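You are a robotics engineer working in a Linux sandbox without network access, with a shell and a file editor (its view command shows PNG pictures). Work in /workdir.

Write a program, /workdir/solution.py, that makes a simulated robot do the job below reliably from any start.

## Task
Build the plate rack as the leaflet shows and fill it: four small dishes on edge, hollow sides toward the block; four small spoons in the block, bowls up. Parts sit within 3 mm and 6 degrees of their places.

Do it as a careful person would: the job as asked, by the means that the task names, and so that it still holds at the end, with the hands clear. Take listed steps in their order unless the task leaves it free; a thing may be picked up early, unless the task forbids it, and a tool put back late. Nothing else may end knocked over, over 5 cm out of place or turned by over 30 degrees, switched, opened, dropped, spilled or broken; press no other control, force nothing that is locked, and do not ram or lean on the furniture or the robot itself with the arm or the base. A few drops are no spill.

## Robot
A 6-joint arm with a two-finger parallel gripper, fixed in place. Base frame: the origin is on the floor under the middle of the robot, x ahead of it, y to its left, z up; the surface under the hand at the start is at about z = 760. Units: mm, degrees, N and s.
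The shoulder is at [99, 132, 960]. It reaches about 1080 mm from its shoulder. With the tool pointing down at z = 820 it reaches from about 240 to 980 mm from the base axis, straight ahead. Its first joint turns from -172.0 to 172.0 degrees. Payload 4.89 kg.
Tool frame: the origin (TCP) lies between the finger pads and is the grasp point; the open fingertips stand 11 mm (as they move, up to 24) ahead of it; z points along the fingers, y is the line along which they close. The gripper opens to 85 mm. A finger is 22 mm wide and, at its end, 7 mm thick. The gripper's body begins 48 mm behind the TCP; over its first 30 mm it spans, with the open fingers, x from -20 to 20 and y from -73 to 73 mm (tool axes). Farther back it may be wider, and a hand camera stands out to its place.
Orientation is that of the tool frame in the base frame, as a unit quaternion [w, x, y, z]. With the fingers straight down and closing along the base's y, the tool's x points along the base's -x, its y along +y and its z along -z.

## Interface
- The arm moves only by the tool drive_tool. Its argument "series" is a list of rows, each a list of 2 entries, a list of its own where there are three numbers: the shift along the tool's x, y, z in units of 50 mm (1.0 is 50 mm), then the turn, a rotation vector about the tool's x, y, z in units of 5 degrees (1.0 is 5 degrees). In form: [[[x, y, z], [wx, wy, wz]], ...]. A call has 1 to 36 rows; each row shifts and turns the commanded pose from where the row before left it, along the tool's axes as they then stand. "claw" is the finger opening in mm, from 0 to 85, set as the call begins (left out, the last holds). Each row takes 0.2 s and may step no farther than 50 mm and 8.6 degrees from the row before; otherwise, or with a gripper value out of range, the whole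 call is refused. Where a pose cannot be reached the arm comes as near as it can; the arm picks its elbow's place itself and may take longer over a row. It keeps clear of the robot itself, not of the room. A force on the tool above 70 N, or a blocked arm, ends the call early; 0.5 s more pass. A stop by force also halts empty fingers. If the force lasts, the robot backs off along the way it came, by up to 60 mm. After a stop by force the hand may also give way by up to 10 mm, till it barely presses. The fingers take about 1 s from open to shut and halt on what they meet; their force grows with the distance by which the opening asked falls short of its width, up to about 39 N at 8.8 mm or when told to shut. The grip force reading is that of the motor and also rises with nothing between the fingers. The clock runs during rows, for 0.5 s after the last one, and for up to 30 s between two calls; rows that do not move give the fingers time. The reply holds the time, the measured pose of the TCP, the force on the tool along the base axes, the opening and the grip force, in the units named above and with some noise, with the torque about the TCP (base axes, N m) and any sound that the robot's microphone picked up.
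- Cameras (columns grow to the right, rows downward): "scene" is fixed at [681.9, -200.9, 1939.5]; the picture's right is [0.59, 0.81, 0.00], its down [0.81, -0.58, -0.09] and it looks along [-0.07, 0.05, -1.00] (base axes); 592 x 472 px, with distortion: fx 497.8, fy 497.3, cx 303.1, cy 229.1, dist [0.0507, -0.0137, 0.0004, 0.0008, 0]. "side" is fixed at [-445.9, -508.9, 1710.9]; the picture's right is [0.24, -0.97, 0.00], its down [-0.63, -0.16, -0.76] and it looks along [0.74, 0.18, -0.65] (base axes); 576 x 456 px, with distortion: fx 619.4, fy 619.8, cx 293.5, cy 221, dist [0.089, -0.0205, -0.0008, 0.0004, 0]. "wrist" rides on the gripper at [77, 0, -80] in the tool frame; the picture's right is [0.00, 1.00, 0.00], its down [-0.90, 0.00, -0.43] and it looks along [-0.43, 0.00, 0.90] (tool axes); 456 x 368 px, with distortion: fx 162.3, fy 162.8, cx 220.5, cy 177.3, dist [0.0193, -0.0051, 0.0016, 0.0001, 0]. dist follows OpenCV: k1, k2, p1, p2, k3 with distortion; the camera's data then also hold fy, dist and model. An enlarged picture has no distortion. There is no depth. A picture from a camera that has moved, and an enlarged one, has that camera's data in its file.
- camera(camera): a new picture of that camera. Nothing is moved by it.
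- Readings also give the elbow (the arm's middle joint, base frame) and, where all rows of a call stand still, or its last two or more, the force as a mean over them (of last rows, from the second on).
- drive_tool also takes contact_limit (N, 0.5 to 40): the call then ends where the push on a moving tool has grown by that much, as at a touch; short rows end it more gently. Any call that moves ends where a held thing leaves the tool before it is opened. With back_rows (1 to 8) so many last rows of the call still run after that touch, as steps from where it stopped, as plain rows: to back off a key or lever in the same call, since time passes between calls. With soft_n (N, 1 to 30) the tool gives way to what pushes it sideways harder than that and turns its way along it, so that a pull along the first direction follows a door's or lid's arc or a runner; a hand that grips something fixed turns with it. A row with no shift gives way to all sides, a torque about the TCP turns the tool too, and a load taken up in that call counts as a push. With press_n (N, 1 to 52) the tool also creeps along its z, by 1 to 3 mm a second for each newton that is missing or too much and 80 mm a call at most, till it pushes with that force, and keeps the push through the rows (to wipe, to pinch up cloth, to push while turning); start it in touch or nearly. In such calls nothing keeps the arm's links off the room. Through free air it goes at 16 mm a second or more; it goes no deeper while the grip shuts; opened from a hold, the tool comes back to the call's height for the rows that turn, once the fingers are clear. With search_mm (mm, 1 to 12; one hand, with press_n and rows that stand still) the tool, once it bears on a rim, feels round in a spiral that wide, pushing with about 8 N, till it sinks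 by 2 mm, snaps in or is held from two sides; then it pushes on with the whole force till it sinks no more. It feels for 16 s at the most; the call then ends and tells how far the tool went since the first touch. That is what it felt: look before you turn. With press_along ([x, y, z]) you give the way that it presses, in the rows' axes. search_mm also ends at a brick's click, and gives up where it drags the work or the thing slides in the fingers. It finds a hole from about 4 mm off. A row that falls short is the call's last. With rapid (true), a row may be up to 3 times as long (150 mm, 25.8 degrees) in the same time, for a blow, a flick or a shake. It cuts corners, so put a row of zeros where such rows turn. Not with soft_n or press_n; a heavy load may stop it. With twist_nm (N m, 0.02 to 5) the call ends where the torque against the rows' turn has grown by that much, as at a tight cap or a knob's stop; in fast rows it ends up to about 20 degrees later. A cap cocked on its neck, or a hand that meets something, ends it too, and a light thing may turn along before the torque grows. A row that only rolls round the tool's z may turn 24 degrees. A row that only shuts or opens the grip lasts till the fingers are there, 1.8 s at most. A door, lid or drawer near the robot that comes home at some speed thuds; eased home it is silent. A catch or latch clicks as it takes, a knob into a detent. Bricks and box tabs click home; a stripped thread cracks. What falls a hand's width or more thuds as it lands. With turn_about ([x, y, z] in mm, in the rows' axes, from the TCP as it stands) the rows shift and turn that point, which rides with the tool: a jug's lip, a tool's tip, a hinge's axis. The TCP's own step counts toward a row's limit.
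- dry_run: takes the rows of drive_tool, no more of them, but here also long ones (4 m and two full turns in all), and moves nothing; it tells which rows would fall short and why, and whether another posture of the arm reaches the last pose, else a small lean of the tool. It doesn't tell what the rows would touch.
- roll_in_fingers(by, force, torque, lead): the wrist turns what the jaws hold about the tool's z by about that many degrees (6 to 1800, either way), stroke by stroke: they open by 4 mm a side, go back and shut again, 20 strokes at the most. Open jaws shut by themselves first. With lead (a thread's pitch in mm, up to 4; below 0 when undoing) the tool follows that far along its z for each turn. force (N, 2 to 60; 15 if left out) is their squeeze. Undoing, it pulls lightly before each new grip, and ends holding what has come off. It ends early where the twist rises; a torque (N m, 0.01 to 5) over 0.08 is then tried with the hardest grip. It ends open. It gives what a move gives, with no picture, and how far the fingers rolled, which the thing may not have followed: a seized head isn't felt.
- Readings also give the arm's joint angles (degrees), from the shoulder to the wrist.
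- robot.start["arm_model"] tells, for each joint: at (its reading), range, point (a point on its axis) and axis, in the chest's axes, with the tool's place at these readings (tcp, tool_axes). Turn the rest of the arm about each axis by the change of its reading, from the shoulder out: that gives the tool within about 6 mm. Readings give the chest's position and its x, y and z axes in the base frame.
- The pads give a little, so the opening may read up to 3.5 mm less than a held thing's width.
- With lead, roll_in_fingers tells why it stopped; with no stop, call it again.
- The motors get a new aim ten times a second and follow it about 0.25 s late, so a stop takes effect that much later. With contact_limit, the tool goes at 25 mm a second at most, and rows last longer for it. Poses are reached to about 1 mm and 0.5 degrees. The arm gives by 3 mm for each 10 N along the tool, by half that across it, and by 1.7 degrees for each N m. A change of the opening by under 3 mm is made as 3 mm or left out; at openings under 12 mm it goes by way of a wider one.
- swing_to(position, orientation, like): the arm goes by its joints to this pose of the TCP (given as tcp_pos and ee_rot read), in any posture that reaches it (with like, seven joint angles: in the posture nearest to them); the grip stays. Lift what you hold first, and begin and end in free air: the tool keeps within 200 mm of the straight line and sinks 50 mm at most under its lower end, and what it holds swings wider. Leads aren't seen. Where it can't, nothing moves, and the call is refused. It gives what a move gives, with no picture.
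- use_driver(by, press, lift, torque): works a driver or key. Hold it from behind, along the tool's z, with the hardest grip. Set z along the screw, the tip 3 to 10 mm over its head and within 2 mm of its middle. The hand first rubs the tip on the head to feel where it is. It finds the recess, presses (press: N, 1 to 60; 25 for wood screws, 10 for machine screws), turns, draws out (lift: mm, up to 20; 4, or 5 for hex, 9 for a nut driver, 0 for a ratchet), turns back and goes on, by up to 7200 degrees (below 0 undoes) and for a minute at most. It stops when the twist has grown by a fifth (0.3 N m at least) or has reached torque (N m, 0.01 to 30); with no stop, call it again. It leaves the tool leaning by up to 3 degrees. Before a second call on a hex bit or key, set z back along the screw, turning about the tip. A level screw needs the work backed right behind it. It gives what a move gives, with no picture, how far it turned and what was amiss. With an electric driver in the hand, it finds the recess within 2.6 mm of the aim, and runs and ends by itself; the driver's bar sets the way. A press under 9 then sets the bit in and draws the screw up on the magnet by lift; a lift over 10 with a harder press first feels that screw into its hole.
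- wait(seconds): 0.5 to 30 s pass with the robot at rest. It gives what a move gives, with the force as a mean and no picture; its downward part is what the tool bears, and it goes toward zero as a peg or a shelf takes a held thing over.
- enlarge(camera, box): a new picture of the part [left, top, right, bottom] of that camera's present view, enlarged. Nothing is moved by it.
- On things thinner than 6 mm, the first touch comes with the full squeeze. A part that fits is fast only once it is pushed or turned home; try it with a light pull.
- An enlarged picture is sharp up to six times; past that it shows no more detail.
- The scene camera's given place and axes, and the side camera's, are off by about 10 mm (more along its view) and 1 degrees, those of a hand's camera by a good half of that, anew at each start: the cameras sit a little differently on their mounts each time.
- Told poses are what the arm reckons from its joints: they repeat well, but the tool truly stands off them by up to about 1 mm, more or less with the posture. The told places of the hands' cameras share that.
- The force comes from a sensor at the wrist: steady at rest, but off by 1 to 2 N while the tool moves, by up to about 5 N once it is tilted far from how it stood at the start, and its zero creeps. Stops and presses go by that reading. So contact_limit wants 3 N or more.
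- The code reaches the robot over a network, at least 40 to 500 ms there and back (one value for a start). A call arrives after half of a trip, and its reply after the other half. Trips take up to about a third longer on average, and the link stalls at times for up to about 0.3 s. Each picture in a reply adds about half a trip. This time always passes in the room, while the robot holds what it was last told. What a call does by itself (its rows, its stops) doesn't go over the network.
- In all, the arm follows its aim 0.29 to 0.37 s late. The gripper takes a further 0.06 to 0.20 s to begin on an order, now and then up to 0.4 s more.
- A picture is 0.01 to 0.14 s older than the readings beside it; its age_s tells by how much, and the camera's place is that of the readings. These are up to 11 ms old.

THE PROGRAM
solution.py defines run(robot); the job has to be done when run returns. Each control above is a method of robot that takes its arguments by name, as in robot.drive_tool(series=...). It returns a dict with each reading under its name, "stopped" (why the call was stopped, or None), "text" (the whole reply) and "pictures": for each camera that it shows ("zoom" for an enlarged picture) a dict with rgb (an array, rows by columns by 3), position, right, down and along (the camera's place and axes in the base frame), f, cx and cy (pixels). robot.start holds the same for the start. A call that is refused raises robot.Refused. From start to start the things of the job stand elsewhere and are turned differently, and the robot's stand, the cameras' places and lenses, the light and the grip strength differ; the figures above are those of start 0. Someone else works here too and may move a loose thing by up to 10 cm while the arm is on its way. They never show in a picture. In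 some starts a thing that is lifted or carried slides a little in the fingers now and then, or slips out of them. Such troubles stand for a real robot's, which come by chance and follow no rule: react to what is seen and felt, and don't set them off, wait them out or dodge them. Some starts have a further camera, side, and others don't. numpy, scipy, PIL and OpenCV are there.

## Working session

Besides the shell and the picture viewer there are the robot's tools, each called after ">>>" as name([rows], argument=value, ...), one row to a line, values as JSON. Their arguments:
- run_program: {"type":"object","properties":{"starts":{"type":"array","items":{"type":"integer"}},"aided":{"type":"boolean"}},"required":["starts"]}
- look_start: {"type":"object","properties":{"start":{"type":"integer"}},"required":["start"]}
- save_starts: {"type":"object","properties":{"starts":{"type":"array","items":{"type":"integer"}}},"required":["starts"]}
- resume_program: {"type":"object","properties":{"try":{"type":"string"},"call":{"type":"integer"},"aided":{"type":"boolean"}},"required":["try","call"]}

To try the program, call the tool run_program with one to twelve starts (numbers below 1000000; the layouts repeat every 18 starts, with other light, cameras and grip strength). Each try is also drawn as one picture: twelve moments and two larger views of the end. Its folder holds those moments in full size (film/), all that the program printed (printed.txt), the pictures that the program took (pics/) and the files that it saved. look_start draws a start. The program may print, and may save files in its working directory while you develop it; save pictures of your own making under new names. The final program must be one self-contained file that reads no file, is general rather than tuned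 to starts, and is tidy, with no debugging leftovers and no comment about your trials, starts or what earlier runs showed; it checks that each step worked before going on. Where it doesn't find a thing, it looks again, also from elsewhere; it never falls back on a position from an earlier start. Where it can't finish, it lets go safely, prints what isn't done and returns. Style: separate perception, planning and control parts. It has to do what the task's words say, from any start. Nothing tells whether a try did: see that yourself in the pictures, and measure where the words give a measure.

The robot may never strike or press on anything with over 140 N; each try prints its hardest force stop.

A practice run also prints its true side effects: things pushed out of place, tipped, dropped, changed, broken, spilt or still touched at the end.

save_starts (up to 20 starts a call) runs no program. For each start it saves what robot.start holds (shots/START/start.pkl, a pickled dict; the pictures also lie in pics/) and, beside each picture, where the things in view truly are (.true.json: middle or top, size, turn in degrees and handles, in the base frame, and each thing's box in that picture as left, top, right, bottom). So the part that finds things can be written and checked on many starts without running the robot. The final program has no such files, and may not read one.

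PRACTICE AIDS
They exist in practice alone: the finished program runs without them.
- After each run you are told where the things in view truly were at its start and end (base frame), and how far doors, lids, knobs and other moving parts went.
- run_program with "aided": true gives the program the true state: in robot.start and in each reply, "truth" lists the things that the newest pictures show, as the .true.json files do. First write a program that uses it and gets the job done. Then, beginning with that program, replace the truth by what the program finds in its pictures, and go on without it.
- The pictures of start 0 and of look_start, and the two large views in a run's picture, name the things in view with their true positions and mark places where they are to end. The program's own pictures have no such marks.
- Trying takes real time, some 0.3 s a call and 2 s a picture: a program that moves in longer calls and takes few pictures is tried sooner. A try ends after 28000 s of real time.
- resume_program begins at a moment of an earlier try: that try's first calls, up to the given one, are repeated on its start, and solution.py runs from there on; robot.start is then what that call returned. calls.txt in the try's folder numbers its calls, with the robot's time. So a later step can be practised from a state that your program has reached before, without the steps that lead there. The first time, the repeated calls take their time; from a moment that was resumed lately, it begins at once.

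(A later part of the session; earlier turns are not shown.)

View /workdir/pics/a.png

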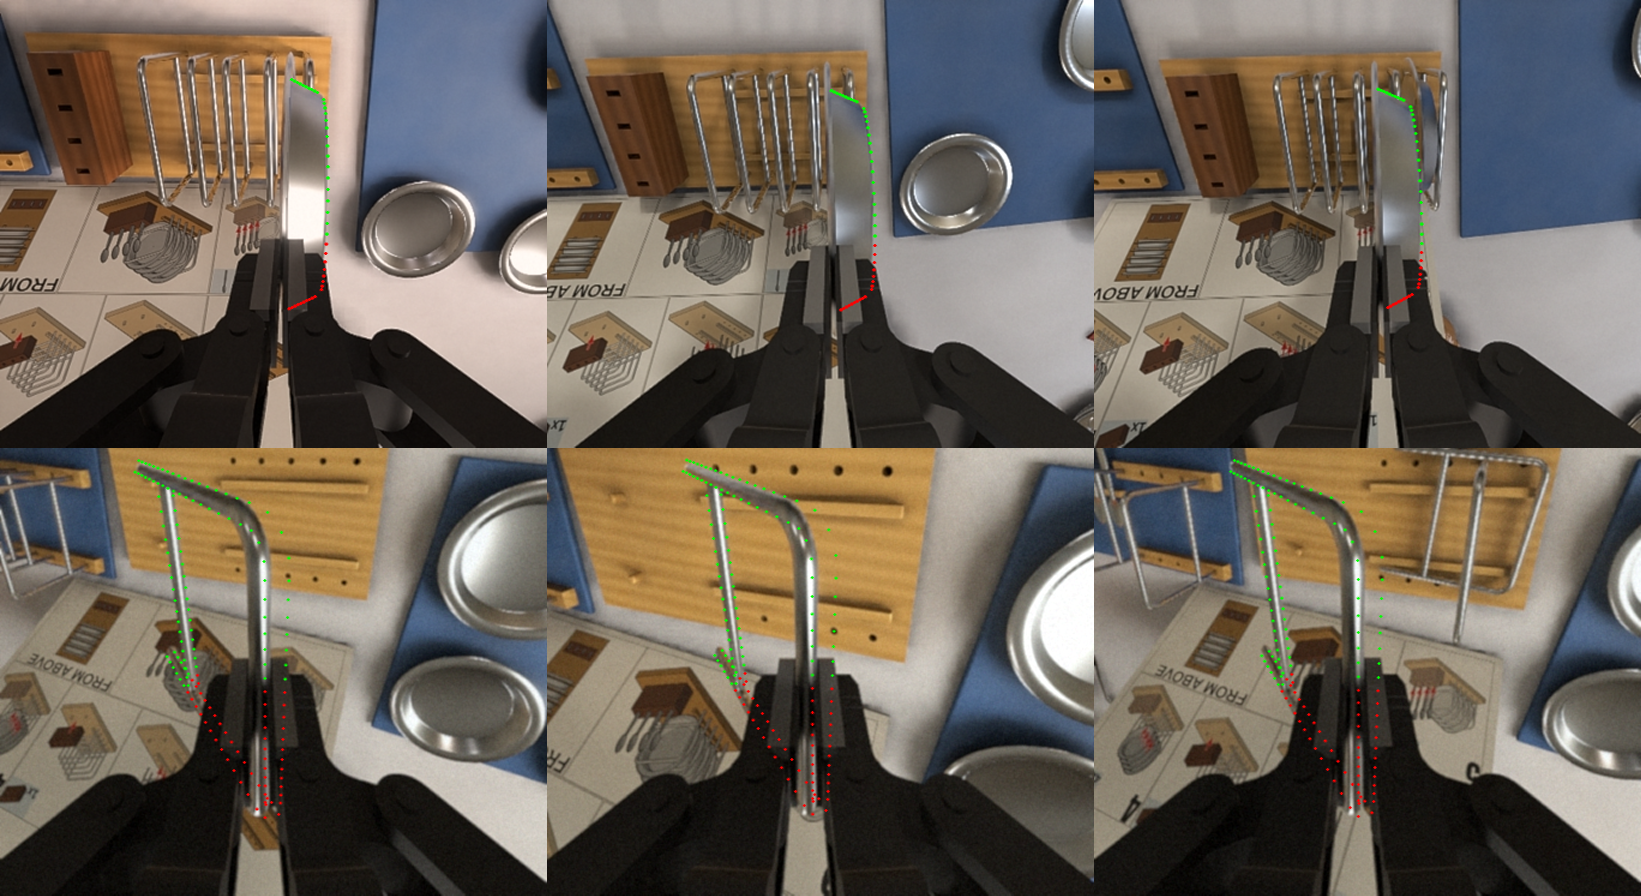

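```bash
cd /workdir; ls; wc -l src/*.py; cat dev/mk.sh; cat dev/hooks.py; cat src/00_geometry.py src/10_parts.py
```

```text
dev
mont.py
pics
runs
shots
solution.py
src
start0
tab.py
  108 src/00_geometry.py
  152 src/10_parts.py
   21 src/15_hand.py
  168 src/20_perception.py
  187 src/22_search.py
  308 src/30_planning.py
  140 src/40_control.py
  151 src/50_scout.py
  152 src/60_build.py
 1387 total
#!/bin/bash
# dev/mk.sh experiment.py : all of src, hooks, then the experiment's run()
cd /workdir
(cat src/[0-9]*.py dev/hooks.py; cat $1) > solution.py && python3 -c "import solution"


import pickle,sys,time
np.set_printoptions(precision=2,suppress=True,linewidth=170)
U=unit([-1,-1,0]); V=unit([1,-1,0])
STUCK=[]; LOG=[]; DBG=[]; ARM=[None]
def dbg(*a): DBG.append('t%.0f '%(ARM[0].reading['clock'] if ARM[0] else 0)+' '.join(str(x) for x in a))
_look=Camera.look
def look(self,points=None):
    v=_look(self,points); v.clock=self.arm.reading['clock']; v.fits=[]; v.index=len(LOG); v.caller=sys._getframe(1).f_code.co_name; LOG.append(v); return v
Camera.look=look
_init=Arm.__init__
def init(self,robot): _init(self,robot); ARM[0]=self
Arm.__init__=init
NAMES={id(k.outline):k.name for k in (BASE,LEAFLET,DIVIDER,BLOCK,DISH,SPOON)}
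_fit=fit
def fit(views,outline,guess,*a,**k):
    r=_fit(views,outline,guess,*a,**k); who=sys._getframe(1).f_code.co_name
    if who not in('find','sight_holes') and not (who=='attempt' and len(a[1])>3):
        for v in views:
            if hasattr(v,'fits') and len(v.fits)<40: v.fits.append((outline,r.pose,r.quality))
        E=inverse(guess)@r.pose
        dbg('  fit',who,NAMES.get(id(outline),len(outline)),[getattr(v,'index','') for v in views],'q%.2f n%d'%(r.quality,r.shown),E[:3,3],rotation_vector(E))
    return r
_find=find
def find(survey,kind,table,count):
    t=time.process_time(); r=_find(survey,kind,table,count)
    dbg('  find',kind.name,'%.1fs'%(time.process_time()-t),' '.join('%.2f(%d,%d,%d)'%(f.quality,*f.pose[:3,3]) for f in r[:count+1])); return r
_cal=calibrate
def calibrate(s,b):
    r=_cal(s,b); E=inverse(HAND_CAMERA)@r[0]; dbg('calibrated',[len(x[2]) for x in s],E[:3,3],rotation_vector(E),'base',r[1][:3,3],'%.2f'%bearing(r[1][:3,0]),'err %.2f'%r[2]); return r
def say(a,t=''):
    r=a.reading; dbg(t,np.array(r['tcp_pos']),'F',r.get('mean force',r['wrist_force']),'w',r['width'],('force' if 'as much as was asked' in (r['stopped'] or '') else r['stopped'] or ''),r.get('sound',''))
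_follow=Arm.follow
def follow(self,poses,**k):
    r=_follow(self,poses,**k)
    if not r or self.reading.get('sound'): say(self,'  stop '+str(k))
    return r
Arm.follow=follow
_cf=Arm.can_follow
def can_follow(self,poses):
    r=_cf(self,poses)
    if not r: dbg('dry run refused',poses[-1][:3,3])
    return r
Arm.can_follow=can_follow
_go=Pilot.go
def go(self,goal,*a,**k):
    r=_go(self,goal,*a,**k)
    if not r: dbg('no route',sys._getframe(1).f_code.co_name,goal[:3,3],'%.0f %.0f'%(self.planner.clearance(self.arm.aim,self.extras()),self.planner.clearance(goal,self.extras()))); STUCK.append(([tuple(x) for x in self.bench.solids()],self.arm.aim,goal,self.extras(*a)))
    return r
Pilot.go=go
def save_log():
    pickle.dump(STUCK,open('stuck.pkl','wb'))
    pickle.dump([{k:x for k,x in v.__dict__.items() if k!='slopes'} for v in LOG],open('log.pkl','wb'))
    open('debug.txt','w').write('\n'.join(DBG)+'\n')
_creep=Arm.creep
def creep(self,goal,*a,**k):
    r=_creep(self,goal,*a,**k); dbg('  creep',r,self.tool[:3,3]-goal[:3,3],'F',self.reading['wrist_force']); return r
Arm.creep=creep
_grip=Arm.grip
def grip(self,o): _grip(self,o); say(self,'grip %g'%o)
Arm.grip=grip
for _n in ('pick','deliver','release','recover'):
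    def _wrap(f,n):
        def g(self,*a,**k):
            dbg('==',n,a[0].kind.name if a else '','w',self.arm.opening); return f(self,*a,**k)
        return g
    setattr(Builder,_n,_wrap(getattr(Builder,_n),_n))
_run=run
def run(robot):
    try: _run(robot)
    finally: save_log()
_fl=fit_load
def fit_load(view,load,play):
    r=_fl(view,load,play); E=r.pose@inverse(load.pose); dbg('  load q%.2f'%r.quality,apply(E,[0,0,12])-[0,0,12],rotation_vector(E))
    o=dish_profile(apply(inverse(view.tool@r.pose),view.eye[:3,3])) if load.kind is DISH else load.kind.outline
    view.fits[:]=[(o,view.tool@r.pose,r.quality)]; return r
_print=print
def print(*a): dbg('!!',*a); _print('t%.0f'%ARM[0].reading['clock'],*a)
"""Builds the plate rack of the leaflet and fills it with four dishes and four spoons.

Lengths are in mm, angles in degrees, forces in N.  A pose is a 4 x 4 matrix; without
further words it is given in the robot's base frame.
"""
import itertools
from functools import cached_property
from typing import Callable, NamedTuple

import cv2
import numpy as np
from scipy import fft, ndimage
from scipy.optimize import least_squares
from scipy.spatial.transform import Rotation

TABLE = 760

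# ----------------------------------------------------------------------------------------
# Geometry
# ----------------------------------------------------------------------------------------

EX, EY, UP = np.eye(3)


def unit(vector):
    vector = np.asarray(vector, float)
    return vector / np.linalg.norm(vector, axis=-1, keepdims=True)


def pose(rotation=np.eye(3), place=(0, 0, 0)):
    result = np.eye(4)
    result[:3, :3] = rotation
    result[:3, 3] = place
    return result


def rotation(vector):
    """The matrix of a rotation vector in degrees."""
    return cv2.Rodrigues(np.radians(np.asarray(vector, float)))[0]


def rotation_vector(matrix):
    return Rotation.from_matrix(matrix[:3, :3]).as_rotvec(degrees=True)


def shift(*vector):
    return pose(place=np.ravel(vector))


def turn(axis, degrees):
    return pose(rotation(unit(axis) * degrees))


def nudge(six):
    """The pose of three shifts and a rotation vector."""
    return pose(rotation(six[3:]), six[:3])


def inverse(a):
    return pose(a[:3, :3].T, -a[:3, :3].T @ a[:3, 3])


def apply(a, points):
    return np.asarray(points, float) @ a[:3, :3].T + a[:3, 3]


def frame(place, z, x):
    """A pose whose z axis is z and whose x axis is as near to x as can be."""
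    z = unit(z)
    x = unit(np.asarray(x, float) - z * np.dot(x, z))
    return pose(np.c_[x, np.cross(z, x), z], place)


def heading(degrees):
    return np.array([np.cos(np.radians(degrees)), np.sin(np.radians(degrees)), 0.0])


def bearing(vector):
    return np.degrees(np.arctan2(vector[1], vector[0]))


def level(vector):
    return unit([vector[0], vector[1], 0.0])


def angle_between(a, b):
    return np.degrees(np.arccos(np.clip(np.dot(unit(a), unit(b)), -1, 1)))


def apart(a, b):
    """The distance and the angle between two poses."""
    return np.linalg.norm(a[:3, 3] - b[:3, 3]), np.linalg.norm(rotation_vector(inverse(a) @ b))


def blend(a, b, share):
    spin = rotation_vector(inverse(a) @ b)
    return pose(a[:3, :3] @ rotation(spin * share), a[:3, 3] + share * (b[:3, 3] - a[:3, 3]))


def corners(*ranges):
    return np.array(list(itertools.product(*ranges)), float)


def line(a, b, step, spin):
    """Poses from a to b that are at most this step and this turn apart."""
    distance, angle = apart(a, b)
    count = int(max(1, np.ceil(distance / step), np.ceil(angle / spin)))
    return [blend(a, b, (i + 1) / count) for i in range(count)]


# ----------------------------------------------------------------------------------------
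# The parts: their outlines, their bulk and their places on the rack
# ----------------------------------------------------------------------------------------
# An outline has one row for each spot on an edge: place, direction, and a wire's radius.


def polyline(points, step, radius=0.0, closed=False):
    points, rows = np.asarray(points, float), []
    for a, b in zip(points, np.roll(points, -1, 0) if closed else points[1:]):
        count = max(1, round(np.linalg.norm(b - a) / step))
        rows += [np.r_[a + (b - a) * (i + 0.5) / count, unit(b - a), radius] for i in range(count)]
    return np.array(rows)


def arc(centre, first, second, count, begin=0, end=360, radius=0.0):
    """Part of the ellipse with the half axes first and second."""
    angles = np.radians(begin + (np.arange(count) + 0.5) / count * (end - begin))[:, None]
    cos, sin = np.cos(angles), np.sin(angles)
    return np.c_[centre + cos * first + sin * second, unit(cos * second - sin * first), np.full(count, radius)]


def rectangle(centre, half_x, half_y, step):
    signs = np.array([[-1, -1, 0], [1, -1, 0], [1, 1, 0], [-1, 1, 0]])
    return polyline(centre + signs * [half_x, half_y, 0], step, closed=True)


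def moved_outline(a, rows):
    return np.c_[apply(a, rows[:, :3]), rows[:, 3:6] @ a[:3, :3].T, rows[:, 6]]


def balls(points, radius):
    return np.c_[points, np.full(len(points), float(radius))]


def beads(a, b, count, radius):
    return balls(np.linspace(a, b, count), radius)


def moved_balls(a, spheres):
    return np.c_[apply(a, spheres[:, :3]), spheres[:, 3]]


class Solid(NamedTuple):
    """A box, or a cylinder about z if it is a disc."""
    pose: np.ndarray
    half: tuple
    disc: bool = False


class Kind:
    """A kind of thing: its outline, solids for when it stands, and balls for when it is carried."""

    def __init__(self, name, outline, solids, spheres=None, twin=None):
        self.name, self.outline, self.solids, self.balls = name, outline, solids, spheres
        self.twins = [np.eye(4)] if twin is None else [np.eye(4), turn(twin, 180)]
        self.middle = (outline[:, :3].min(0) + outline[:, :3].max(0)) / 2

    def hull(self, where, margin=0.0):
        """The corners of a box round a thing of this kind."""
        points = self.outline[:, :3]
        return apply(where, corners(*zip(points.min(0) - margin, points.max(0) + margin)))

    def bulk(self, where):
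        return [solid._replace(pose=where @ solid.pose) for solid in self.solids]


# The base: origin in the middle of its top, x toward the dowels.
BASE_HEIGHT, HOLE_Y, HOLE_RADIUS, HOLE_DEPTH, DOWEL_X, DOWEL_HEIGHT = 20, 58, 3.2, 14, 90, 12
DIVIDER_ROW = (-125, -95, -65, -35, -5)
HOLES = corners(DIVIDER_ROW, [-HOLE_Y, HOLE_Y], [0])
HOLE_RIMS = np.concatenate([arc(at, HOLE_RADIUS * EX, HOLE_RADIUS * EY, 8) for at in HOLES])
BASE = Kind('base', rectangle((0, 0, 0), 150, 75, 7), [Solid(shift(0, 0, -6), (150, 75, 14))], twin=UP)


def base_silhouette(eye):
    """The base's outline from an eye given in its axes: where a side shows, its lower edge."""
    rows = BASE.outline.copy()
    rows[((eye - rows[:, :3]) * np.cross(rows[:, 3:6], UP)).sum(1) > 0, 2] -= BASE_HEIGHT
    return rows


# A divider: origin in the middle of its top bar, x along the bar, legs down.
WIRE, LEG, CROSSBAR = 2.8, 127, 78
DIVIDER = Kind('divider', np.r_[
    polyline([[-48, 0, 0], [48, 0, 0]], 5, WIRE),
    polyline([[-54, 0, -CROSSBAR], [54, 0, -CROSSBAR]], 6, WIRE),
    polyline([[-58, 0, -11], [-58, 0, 5 - LEG]], 6, WIRE),
    polyline([[58, 0, -11], [58, 0, 5 - LEG]], 6, WIRE),
    arc([48, 0, -10], 10 * EX, 10 * UP, 3, 0, 90, WIRE),
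    arc([-48, 0, -10], 10 * EX, 10 * UP, 3, 90, 180, WIRE)],
    [Solid(shift(0, 0, -62), (61, 3, 65))],
    balls(corners([-58, -29, 0, 29, 58], [0], [0, -25, -50, -75, -100, -122]), 5), UP)
SOCKETS = Solid(shift(0, 0, -118), (70, 18, 10))

# The block: origin in the middle of its top, x along its row of slots.
BLOCK_HEIGHT, BLOCK_WIDTH, SLOT_DEPTH = 60, 40, 44
SLOT_ROW = (-45, -15, 15, 45)
BLOCK = Kind('block', np.concatenate(
    [rectangle((0, 0, 0), 60, 20, 4)] + [rectangle((x, 0, 0), 2.5, 6.3, 3) for x in SLOT_ROW]),
    [Solid(shift(0, 0, -30), (60, 20, 30))],
    balls(corners([-52, -26, 0, 26, 52], [-12, 12], [-8, -30, -52]), 12), UP)

# A dish: origin in the middle of its rim, z out of the hollow.
RIM, BRIM, FLOOR, DISH_HEIGHT = 70.5, 58.5, 51, 18
DISH = Kind('dish', arc([0, 0, -0.7], 69.8 * EX, 69.8 * EY, 90),
            [Solid(shift(0, 0, -9), (RIM, RIM, 9), True)],
            np.r_[balls(arc([0, 0, -2], 66 * EX, 66 * EY, 20)[:, :3], 6),
                  balls(arc([0, 0, -10], 44 * EX, 44 * EY, 12)[:, :3], 10)])


def dish_profile(eye):
    """What shows of a dish from an eye in its rim's plane, given in its axes: its wall's sides and its floor."""
    facing, half = bearing(eye), np.degrees(np.arccos(BRIM / np.hypot(*eye[:2])))
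    walls = [polyline([BRIM * heading(degrees) - 1.5 * UP, FLOOR * heading(degrees) - DISH_HEIGHT * UP], 1.5)[1:-1]
             for degrees in (facing - half, facing + half)]
    return np.concatenate(walls + [arc(-DISH_HEIGHT * UP, FLOOR * EX, FLOOR * EY, 24, facing - half + 12, facing + half - 12)])


# A spoon: origin in its middle, x toward the bowl, z across its flat.
SPOON_END, HANDLE_WIDTH = 68, 11
SPOON = Kind('spoon', np.concatenate(
    [polyline([[30, 3.5 * s, 1], [-12, 5.5 * s, 1], [-65.5, 5.5 * s, 1], [-68, 3.5 * s, 1], [-68, 0, 1]], 3)
     for s in (1, -1)] + [arc([48.5, 0, 0], 19.5 * EX, 13 * EY, 28, -155, 155)]),
    [Solid(shift(-19, 0, 0), (49, 5.5, 1.5)), Solid(shift(48.5, 0, 0), (19.5, 13, 3))],
    np.r_[balls(corners(range(-63, 40, 14), [0], [0]), 6), balls(corners([42, 56], [0], [0]), 13)], EX)

# The leaflet on its stand: origin in the middle of its foot, x to its right, y toward its back.
# Its outline is the boldest of its print: the base in the plan view and in the six pictures.
SHEET, LEAFLET_HEIGHT = turn(EX, 60), 266
PICTURED_BASES = ((-138.5, 171, 1), (-38, 150.5, 1), (63, 158, 1), (163.5, 149.5, 1), (-139, 25, 1), (-7.5, 19, 1.5))
LEAFLET = Kind('leaflet', moved_outline(SHEET, np.concatenate(
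    [rectangle((126, 70.3, 0), 25.8, 51.6, 6)]
    + [polyline([x, y, 0] + size * np.array([[-57.7, 33, 0], [0, 0, 0], [33.5, 14.2, 0]]), 6)
       for x, y, size in PICTURED_BASES])),
    [Solid(SHEET @ shift(0, 154, -3), (214, 154, 6)), Solid(shift(0, 170, 110), (210, 40, 110))])


class Place:
    """Where on the base the leaflet wants a part."""

    def __init__(self, kind, where):
        self.kind, self.pose = kind, where


# The leaflet's steps, in their order.
STEPS = [
    [Place(DIVIDER, frame([x, 0, LEG - HOLE_DEPTH], UP, EY)) for x in DIVIDER_ROW],
    [Place(BLOCK, frame([DOWEL_X, 0, BLOCK_HEIGHT], UP, EY))],
    [Place(DISH, frame([x + 22.7, 0, RIM], EX, UP)) for x in DIVIDER_ROW[:-1]],
    [Place(SPOON, frame([DOWEL_X, y, BLOCK_HEIGHT - SLOT_DEPTH + SPOON_END], EY, UP)) for y in SLOT_ROW]]
```

```bash
cd /workdir; cat src/15_hand.py src/20_perception.py src/22_search.py
```

```text
# ----------------------------------------------------------------------------------------
# The hand, in the tool's axes
# ----------------------------------------------------------------------------------------

TOOL_DOWN = pose(np.diag([-1.0, 1.0, -1.0]))
HAND_CAMERA = frame([77, 0, -80], [-0.4305, 0, 0.9026], EY)
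PALM = np.r_[beads([0, 0, -262], [0, 0, -92], 8, 43),
             beads([0, -48, -66], [0, 48, -66], 7, 23),
             beads([0, -22, -38], [0, 22, -38], 3, 17),
             beads([45, 0, -118], [80, 0, -92], 2, 32)]


def fingertip(opening):
    """How far the fingertips stand ahead of the tool's origin: they swing on links."""
    return np.sqrt(57.5 ** 2 - (opening / 2 - 5.6) ** 2) - 32.9


def fingers(opening):
    return balls(corners([-5, 5], [-opening / 2 - 5, opening / 2 + 5], fingertip(opening) - np.arange(8, 50, 12)), 8.5)


# ----------------------------------------------------------------------------------------
# Perception: cameras, and outlines fitted to the edges in their pictures
# ----------------------------------------------------------------------------------------


def sample(image, pixels):
    pixels = pixels.astype(np.float32)
    return cv2.remap(image, pixels[..., 0], pixels[..., 1], cv2.INTER_LINEAR, borderMode=cv2.BORDER_CONSTANT)


def gradients(rgb):
    """The slopes of brightness and colour along a picture's columns and rows."""
    light = np.sqrt(cv2.GaussianBlur(rgb.astype(np.float32), (0, 0), 0.8) + 4)
    mix = (2 * light - light.mean(2, keepdims=True)) / np.float32(np.sqrt(3))
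    return [cv2.Sobel(mix, cv2.CV_32F, dx, 1 - dx, ksize=3) / 8 for dx in (1, 0)]


class View:
    """A picture with its camera's pose; one from the hand also knows the tool's pose and opening."""

    def __init__(self, picture, eye, tool=None, opening=0.0):
        self.rgb = np.ascontiguousarray(np.asarray(picture['rgb'])[..., :3])
        self.eye, self.tool, self.opening = eye, tool, opening
        self.size = np.array(self.rgb.shape[1::-1])
        self.focal = np.array([picture['f'], picture.get('fy', picture['f'])])
        self.centre = np.array([picture['cx'], picture['cy']])
        self.lens = np.asarray(picture.get('dist', np.zeros(5)), float)

    @cached_property
    def slopes(self):
        return gradients(self.rgb)

    def project(self, points):
        local = apply(inverse(self.eye), points)
        flat = local[..., :2] / np.maximum(local[..., 2:], 1.0)
        if self.lens.any():
            k1, k2, p1, p2, k3 = self.lens
            x, y = flat[..., 0], flat[..., 1]
            square = np.minimum(x * x + y * y, 4.0)
            gain = 1 + square * (k1 + square * (k2 + square * k3))
            flat = np.stack([x * gain + 2 * p1 * x * y + p2 * (square + 2 * x * x),
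                             y * gain + 2 * p2 * x * y + p1 * (square + 2 * y * y)], -1)
        return self.centre + self.focal * flat

    def on_plane(self, pixels, plane):
        """Where the pixels' rays meet the x-y plane of a pose."""
        flat = (np.atleast_2d(pixels) - self.centre) / self.focal
        if self.lens.any():
            flat = cv2.undistortPoints(flat[:, None], np.eye(3), self.lens)[:, 0]
        rays = np.c_[flat, np.ones(len(flat))] @ self.eye[:3, :3].T
        lengths = (plane[:3, 3] - self.eye[:3, 3]) @ plane[:3, 2] / (rays @ plane[:3, 2])
        return self.eye[:3, 3] + rays * lengths[:, None]

    def shows(self, points):
        """Which points are in the picture and not behind the fingers."""
        pixels = self.project(points)
        shown = (pixels > 2).all(-1) & (pixels < self.size - 3).all(-1)
        shown &= unit(points - self.eye[:3, 3]) @ self.eye[:3, 2] > 0.3
        if self.tool is None:
            return shown
        local, eye = (apply(inverse(self.tool), p) for p in (points, self.eye[:3, 3]))
        for x in (13, 6, 0, -6, -12):
            share = (x - eye[0]) / np.minimum(local[..., 0] - eye[0], -1e-6)
            crossing = eye + share[..., None] * (local - eye)
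            back = fingertip(self.opening) - crossing[..., 2]
            aside = np.abs(crossing[..., 1]) - self.opening / 2
            thickness = np.interp(back, [6, 8, 36, 42, 50], [9.5, 16, 18, 40, 70])
            shown &= ~((share < 1) & (back > -2) & (aside < thickness) & ((aside > -1.5) | (back > 36)))
        return shown


def edge_strength(slopes, normals, floor=0.15):
    """From 0 to 1, how clearly the slopes run across an edge and not along it."""
    slope_x, slope_y = slopes
    x, y = normals[..., :1], normals[..., 1:]
    across = np.linalg.norm(slope_x * x + slope_y * y, axis=-1)
    along = np.linalg.norm(slope_y * x - slope_x * y, axis=-1)
    excess = np.maximum(across - along, 0)
    return 0.9 * excess ** 2 / (excess ** 2 + floor ** 2) + 0.1 * np.minimum(excess, 1)


def nearby_edges(view, rows, reach, keep=5):
    """For the shown rows of a placed outline: which they are, the way across them, and the
    offsets and strengths of the best edges along that way."""
    points, tangents, radii = rows[:, :3], rows[:, 3:6], rows[:, 6:]
    across = np.cross(tangents, unit(points - view.eye[:3, 3]))
    sines = np.linalg.norm(across, axis=1)
    across /= sines[:, None] + 1e-9
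    shown = (sines > 0.12) & view.shows(points + across * radii) & view.shows(points - across * radii)
    points, tangents, radii, across = points[shown], tangents[shown], radii[shown], across[shown]
    if not shown.any():
        return shown, across, np.zeros((0, keep)), np.zeros((0, keep))
    pixels = view.project(points)
    along = unit(view.project(points + 0.1 * tangents) - pixels)[:, None]
    normals = along[..., ::-1] * [1, -1]
    scales = ((view.project(points + 0.1 * across) - pixels) * normals[:, 0]).sum(1, keepdims=True) / 0.1
    step = min(0.7 / np.median(np.abs(scales)), reach / 3)
    offsets = np.arange(-np.ceil(reach / step) - 1, np.ceil(reach / step) + 2) * step

    def slopes(aside):
        spots = pixels[:, None] + (scales * (offsets + aside))[..., None] * normals
        return np.array([sum(sample(slope, spots + k * along) for k in (-2, 0, 2)) / 3 for slope in view.slopes])

    if radii.any():
        left, right = slopes(radii), slopes(-radii)
        profile = np.sqrt(edge_strength(left, normals) * edge_strength(right, normals))
        profile = np.minimum(profile, edge_strength((left - right) / 2, normals))
    else:
        profile = edge_strength(slopes(0), normals)
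    before, here, after = profile[:, :-2], profile[:, 1:-1], profile[:, 2:]
    peaks = np.where((here > before) & (here >= after), here, 0)
    best = np.argsort(-peaks * (1 - 0.2 * np.abs(offsets[1:-1]) / reach), axis=1)[:, :keep]
    before, here, after, peaks = (np.take_along_axis(a, best, 1) for a in (before, here, after, peaks))
    between = np.clip(0.5 * (before - after) / np.minimum(before - 2 * here + after, -1e-9), -0.5, 0.5)
    return shown, across, offsets[1:-1][best] + step * between, peaks


class Fit(NamedTuple):
    """A pose, the share of the shown outline that lies on edges there, and how much was shown."""
    pose: np.ndarray
    quality: float
    shown: int


def fit(views, outline, guess, spread, reaches=(8, 3, 1.5), tolerance=0.5, about=None):
    """Moves an outline onto the pictures' edges.

    The spread tells how far the guess may be off, as three shifts and three turns in the axes
    of the pose 'about' (the guess itself if there is none).
    """
    about = guess if about is None else about
    own = inverse(about) @ guess
    outline = moved_outline(own, outline)
    basis = np.diag(np.asarray(spread, float))[np.asarray(spread) > 0]
    state, identity, chance = np.zeros(len(basis)), np.eye(len(basis)), np.random.default_rng(0)
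    for reach in reaches:
        rows = moved_outline(about @ nudge(state @ basis), outline)
        motions = np.stack([apply(about @ nudge((state + 1e-3 * e) @ basis), outline[:, :3]) - rows[:, :3]
                            for e in identity], -1) / 1e-3
        found = [nearby_edges(view, rows, reach) for view in views]
        slopes = np.concatenate([np.einsum('ni,nik->nk', across, motions[shown]) for shown, across, _, _ in found])
        offsets = np.concatenate([edges[2] for edges in found]) + (slopes @ state)[:, None]
        weights = np.concatenate([edges[3] for edges in found])
        if len(slopes) < 8 or weights.sum() < 1:
            return Fit(guess, 0.0, len(slopes))

        def support(states, width):
            return weights * np.exp(-0.5 * (((states @ slopes.T)[:, :, None] - offsets) / width) ** 2)

        def merit(states, width):
            return support(states, width).max(2).sum(1) - (states ** 2).sum(1)

        width, states = max(tolerance, reach / 10), state[None]
        if reach != reaches[-1]:
            picks = chance.choice(offsets.size, (500, len(basis)), p=(weights / weights.sum()).ravel())
            a, b = slopes[picks // offsets.shape[1]], offsets.ravel()[picks][..., None]
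            drawn = np.linalg.solve(a.transpose(0, 2, 1) @ a + identity * width ** 2, a.transpose(0, 2, 1) @ b)
            states = np.r_[states, drawn[..., 0]]
            states = states[np.argsort(-merit(states, 2 * width))[:24]]
        for soft in width * np.array([2, 1.5, 1, 1, 1, 1]):
            backing = support(states, soft)
            weight, offset = backing.max(2), offsets[np.arange(len(offsets)), backing.argmax(2)]
            normal = (slopes.T * weight[:, None]) @ slopes + 2 * soft ** 2 * identity
            states = np.linalg.solve(normal, ((weight * offset) @ slopes)[..., None])[..., 0]
        state = states[np.argmax(merit(states, width))]
    return Fit(about @ nudge(state @ basis) @ own, support(state[None], width).max(2).mean(), len(slopes))


class Survey:
    """Pictures laid onto level planes round a spot, where outlines are sought at any place and turn."""

    CELL = 2.5

    def __init__(self, views, centre, radius):
        self.views, self.spectra = views, {}
        self.count = fft.next_fast_len(int(2 * radius / self.CELL))
        self.corner = np.asarray(centre[:2], float) - self.count * self.CELL / 2

    def spectrum(self, height):
        """The transform of the edges on one plane, as complex numbers with twice their direction."""
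        if height not in self.spectra:
            few = self.count // 6
            steps = ((np.arange(few) + 0.5) * self.count / few - 0.5) * self.CELL
            x, y = np.meshgrid(self.corner[0] + steps, self.corner[1] + steps)
            points = np.dstack([x, y, np.full_like(x, height)])
            total, cover = np.zeros((self.count, self.count), np.complex64), 0.15
            for view in self.views:
                squareness = unit(view.eye[:3, 3] - points)[..., 2]
                pixels, weight = (cv2.resize(a.astype(np.float32), total.shape)
                                  for a in (view.project(points), view.shows(points) * squareness ** 3))
                slope_x, slope_y = gradients(sample(view.rgb, pixels))
                field = (slope_x + 1j * slope_y) ** 2 @ np.ones(3, np.float32)
                total += weight * field / (np.abs(field) + 0.03)
                cover += weight
            self.spectra[height] = fft.fft2(total / cover)
        return self.spectra[height]

    def candidates(self, outline, rest, turns, count):
        """The likeliest poses of an outline that lies as 'rest' tells, turned about the vertical.

        Edges that run on beyond the outline's ends count against it.
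        """
        rows = moved_outline(rest, outline)
        rows = rows[np.abs(rows[:, 5]) < 0.9]
        heights = np.round(np.round((rows[:, 2] - rest[2, 3]) / 12) * 12 + rest[2, 3])
        length, scores = np.ptp(rows[:, 0]) + 8, []
        for degrees in turns:
            product = 0
            for height in np.unique(heights):
                template = np.zeros((self.count, self.count), np.complex64)
                for offset, weight in ((0, 1), (length, -0.25), (-length, -0.25)):
                    layer = moved_outline(turn(UP, degrees) @ shift(offset, 0, 0), rows[heights == height])
                    cells = np.round(layer[:, :2] / self.CELL).astype(int) % self.count
                    np.add.at(template, (cells[:, 1], cells[:, 0]), weight * (layer[:, 4] - 1j * layer[:, 3]) ** 2)
                product = product + self.spectrum(height) * fft.fft2(template).conj()
            scores.append(fft.ifft2(product).real)
        scores = np.array(scores)
        best = scores.max(0)
        peaks = np.argwhere(best == ndimage.maximum_filter(best, 9))
        peaks = peaks[np.argsort(-best[tuple(peaks.T)])[:count]]
        return [shift(*self.corner + self.CELL * np.array([column, row]), 0)
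                @ turn(UP, turns[scores[:, row, column].argmax()]) @ rest for row, column in peaks]


class Lie(NamedTuple):
    """A way to lie on the table: the pose above it, the turns to try, how loosely the pose holds,
    and the least quality of a true fit."""
    pose: np.ndarray
    turns: range
    spread: tuple
    least: float


LIES = {
    BASE: [Lie(shift(0, 0, BASE_HEIGHT), range(0, 180, 3), (4, 4, 0, 0, 0, 2), 0.45)],
    LEAFLET: [Lie(np.eye(4), range(0, 360, 3), (5, 5, 0, 0, 0, 2), 0.45)],
    DIVIDER: [Lie(shift(0, 0, 134), range(0, 180, 5), (5, 4, 3, 3, 1, 2), 0.42)],
    BLOCK: [Lie(shift(0, 0, 64), range(0, 180, 5), (4, 4, 4, 4, 4, 3), 0.52)],
    DISH: [Lie(shift(0, 0, 25), range(1), (3, 3, 3, 4, 4, 0), 0.45)],
    SPOON: [Lie(shift(0, 0, 19), range(0, 360, 5), (4, 3, 3, 0, 2, 3), 0.55)]}


def find(survey, kind, table, count):
    """The best fits of a kind of thing in a survey, the surest first, none of them twice."""
    results = []
    for lie in LIES[kind]:
        for guess in survey.candidates(kind.outline, shift(0, 0, table) @ lie.pose, lie.turns, 2 * count + 6):
            points = apply(guess, kind.outline[:, :3])
            views = [view for view in survey.views if view.shows(points).mean() > 0.3]
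            if len(views) >= 2:
                result = fit(views, kind.outline, guess, lie.spread, (10, 5, 3), 1.2)
                quality = result.quality / (1 + 0.3 * len(points) / max(result.shown, 1))
                if quality > lie.least:
                    results.append(result._replace(quality=quality))
    found, room = [], 0.7 * np.ptp(kind.outline[:, 1]) + 8
    for result in sorted(results, key=lambda result: -result.quality):
        if all(np.linalg.norm(result.pose[:2, 3] - other.pose[:2, 3]) > room for other in found):
            found.append(result)
    return found


def fit_base(view, base):
    """The base near the pose that it had; its ends must fit by themselves, since all else repeats along it."""
    rows = base_silhouette(apply(inverse(base), view.eye[:3, 3]))
    result = fit([view], np.r_[rows, HOLE_RIMS], base, (3, 3, 0, 0, 0, 1))
    ends = fit([view], rows[rows[:, 4] != 0], result.pose, (0.5, 0, 0, 0, 0, 0), (3,), 1)
    return result._replace(quality=min(result.quality, ends.quality + 0.1))


def fit_load(view, load, play):
    """How a thing sits in the fingers; if it is not near where it sat, it is sought further off."""
    about, spread = view.tool @ shift(0, 0, 12), np.array(play)

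    def attempt(slip, spread, reaches):
        guess = about @ nudge(slip) @ inverse(about) @ view.tool @ load.pose
        outline = dish_profile(apply(inverse(guess), view.eye[:3, 3])) if load.kind is DISH else load.kind.outline
        return fit([view], outline, guess, spread, reaches, about=about)

    best = attempt(np.zeros(6), spread, (8, 3, 1.5))
    if best.quality < 0.55:
        slips = [np.eye(6)[axis] * degrees for axis in (3, 4) if play[axis] > 1.5 for degrees in range(-48, 49, 12)]
        wide = max((attempt(slip, spread * np.where(spread > 0.6, 3, 1), (20, 8, 3, 1.5)) for slip in slips),
                   key=lambda result: result.quality * np.sqrt(min(result.shown / max(best.shown, 1), 1)))
        best = wide if wide.quality > best.quality + 0.1 else best
    return best._replace(pose=inverse(view.tool) @ best.pose)


class Sighting(NamedTuple):
    """The bare base in a picture: its pose, the holes that show, and their middles in that picture."""
    view: View
    pose: np.ndarray
    holes: np.ndarray
    pixels: np.ndarray


def sight_base(view, spot):
    """Seeks the pattern of the base's holes among the dark dots on the level plane round a spot."""
    reach = 330
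    origin = spot - [reach, reach, 0]
    cells = np.dstack([*np.meshgrid(*[np.arange(2 * reach)] * 2), np.zeros((2 * reach, 2 * reach))])
    flat = sample(view.rgb, view.project(origin + cells))
    ground = cv2.medianBlur(flat, 21).astype(np.float32) + 1
    wood = (ground[..., 0] > 1.5 * ground[..., 2]).astype(np.float32)
    dark = wood * np.maximum(1 - flat[..., 0] / ground[..., 0], 0)
    dots = cv2.GaussianBlur(dark, (0, 0), 2) - cv2.GaussianBlur(dark, (0, 0), 4)
    peaks = (dots == ndimage.maximum_filter(dots, 13)) & (dots > 0.03)
    spots = cells[peaks] @ [1, 1j, 0]
    first, second = np.nonzero(np.abs(np.abs(spots - spots[:, None]) / (2 * HOLE_Y) - 1) < 0.06)
    if not 0 < len(first) < 30000:
        return None
    factors = (spots[second] - spots[first]) / (2j * HOLE_Y)
    origins = (spots[first] + spots[second]) / 2 - factors * DIVIDER_ROW[2]

    def read(image, points):
        places = origins[:, None] + factors[:, None] * (points @ [1, 1j, 0])
        return ndimage.map_coordinates(image, [places.imag, places.real], order=1), places

    hits, places = read(np.exp(-(ndimage.distance_transform_edt(~peaks) / 5) ** 2), HOLES)
    wooden = read(wood, corners([-125, -80, -35, 40, 90, 135], [-20, 20], [0]))[0].mean(1)
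    best = np.argmax(hits.mean(1) + 0.4 * wooden)
    seen = hits[best] > 0.4
    if seen.sum() < 9 or wooden[best] < 0.6:
        return None
    middles = np.array([dot_middle(dark, [place.real, place.imag]) for place in places[best, seen]])
    where = frame(origin + [origins[best].real, origins[best].imag, 0], UP, [factors[best].real, factors[best].imag, 0])
    return Sighting(view, where, HOLES[seen], view.project(origin + np.c_[middles, np.zeros(len(middles))]))


def dot_middle(dark, middle):
    offsets = np.dstack(np.meshgrid(*[np.linspace(-8, 8, 33)] * 2))
    for radius in (8, 6, 5, 5):
        patch = sample(dark, middle + offsets) * (np.linalg.norm(offsets, axis=2) < radius)
        weight = np.clip(patch / (patch.max() + 1e-9), 0.25, 0.65) - 0.25
        middle = middle + np.einsum('ij,ijk->k', weight, offsets) / (weight.sum() + 1e-9)
    return middle


def calibrate(sightings, base):
    """The camera's mount and the base's pose that explain the holes in several views, and the error left."""
    def poses(state):
        return HAND_CAMERA @ nudge(state[:6]), base @ nudge([*state[6:9], 0, 0, state[9]])

    def errors(state):
        mount, where = poses(state)
        parts = [state[:6] / [30, 30, 30, 5, 5, 5], state[8:9] / 3]
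        for view, _, holes, pixels in sightings:
            view.eye = view.tool @ mount
            distance = np.linalg.norm(view.eye[:3, 3] - apply(where, holes.mean(0)))
            parts.append(((view.project(apply(where, holes)) - pixels) * distance / view.focal).ravel())
        return np.concatenate(parts)

    state = least_squares(errors, least_squares(errors, np.zeros(10)).x, loss='soft_l1', f_scale=0.3).x
    return *poses(state), np.percentile(np.abs(errors(state)), 90)
```

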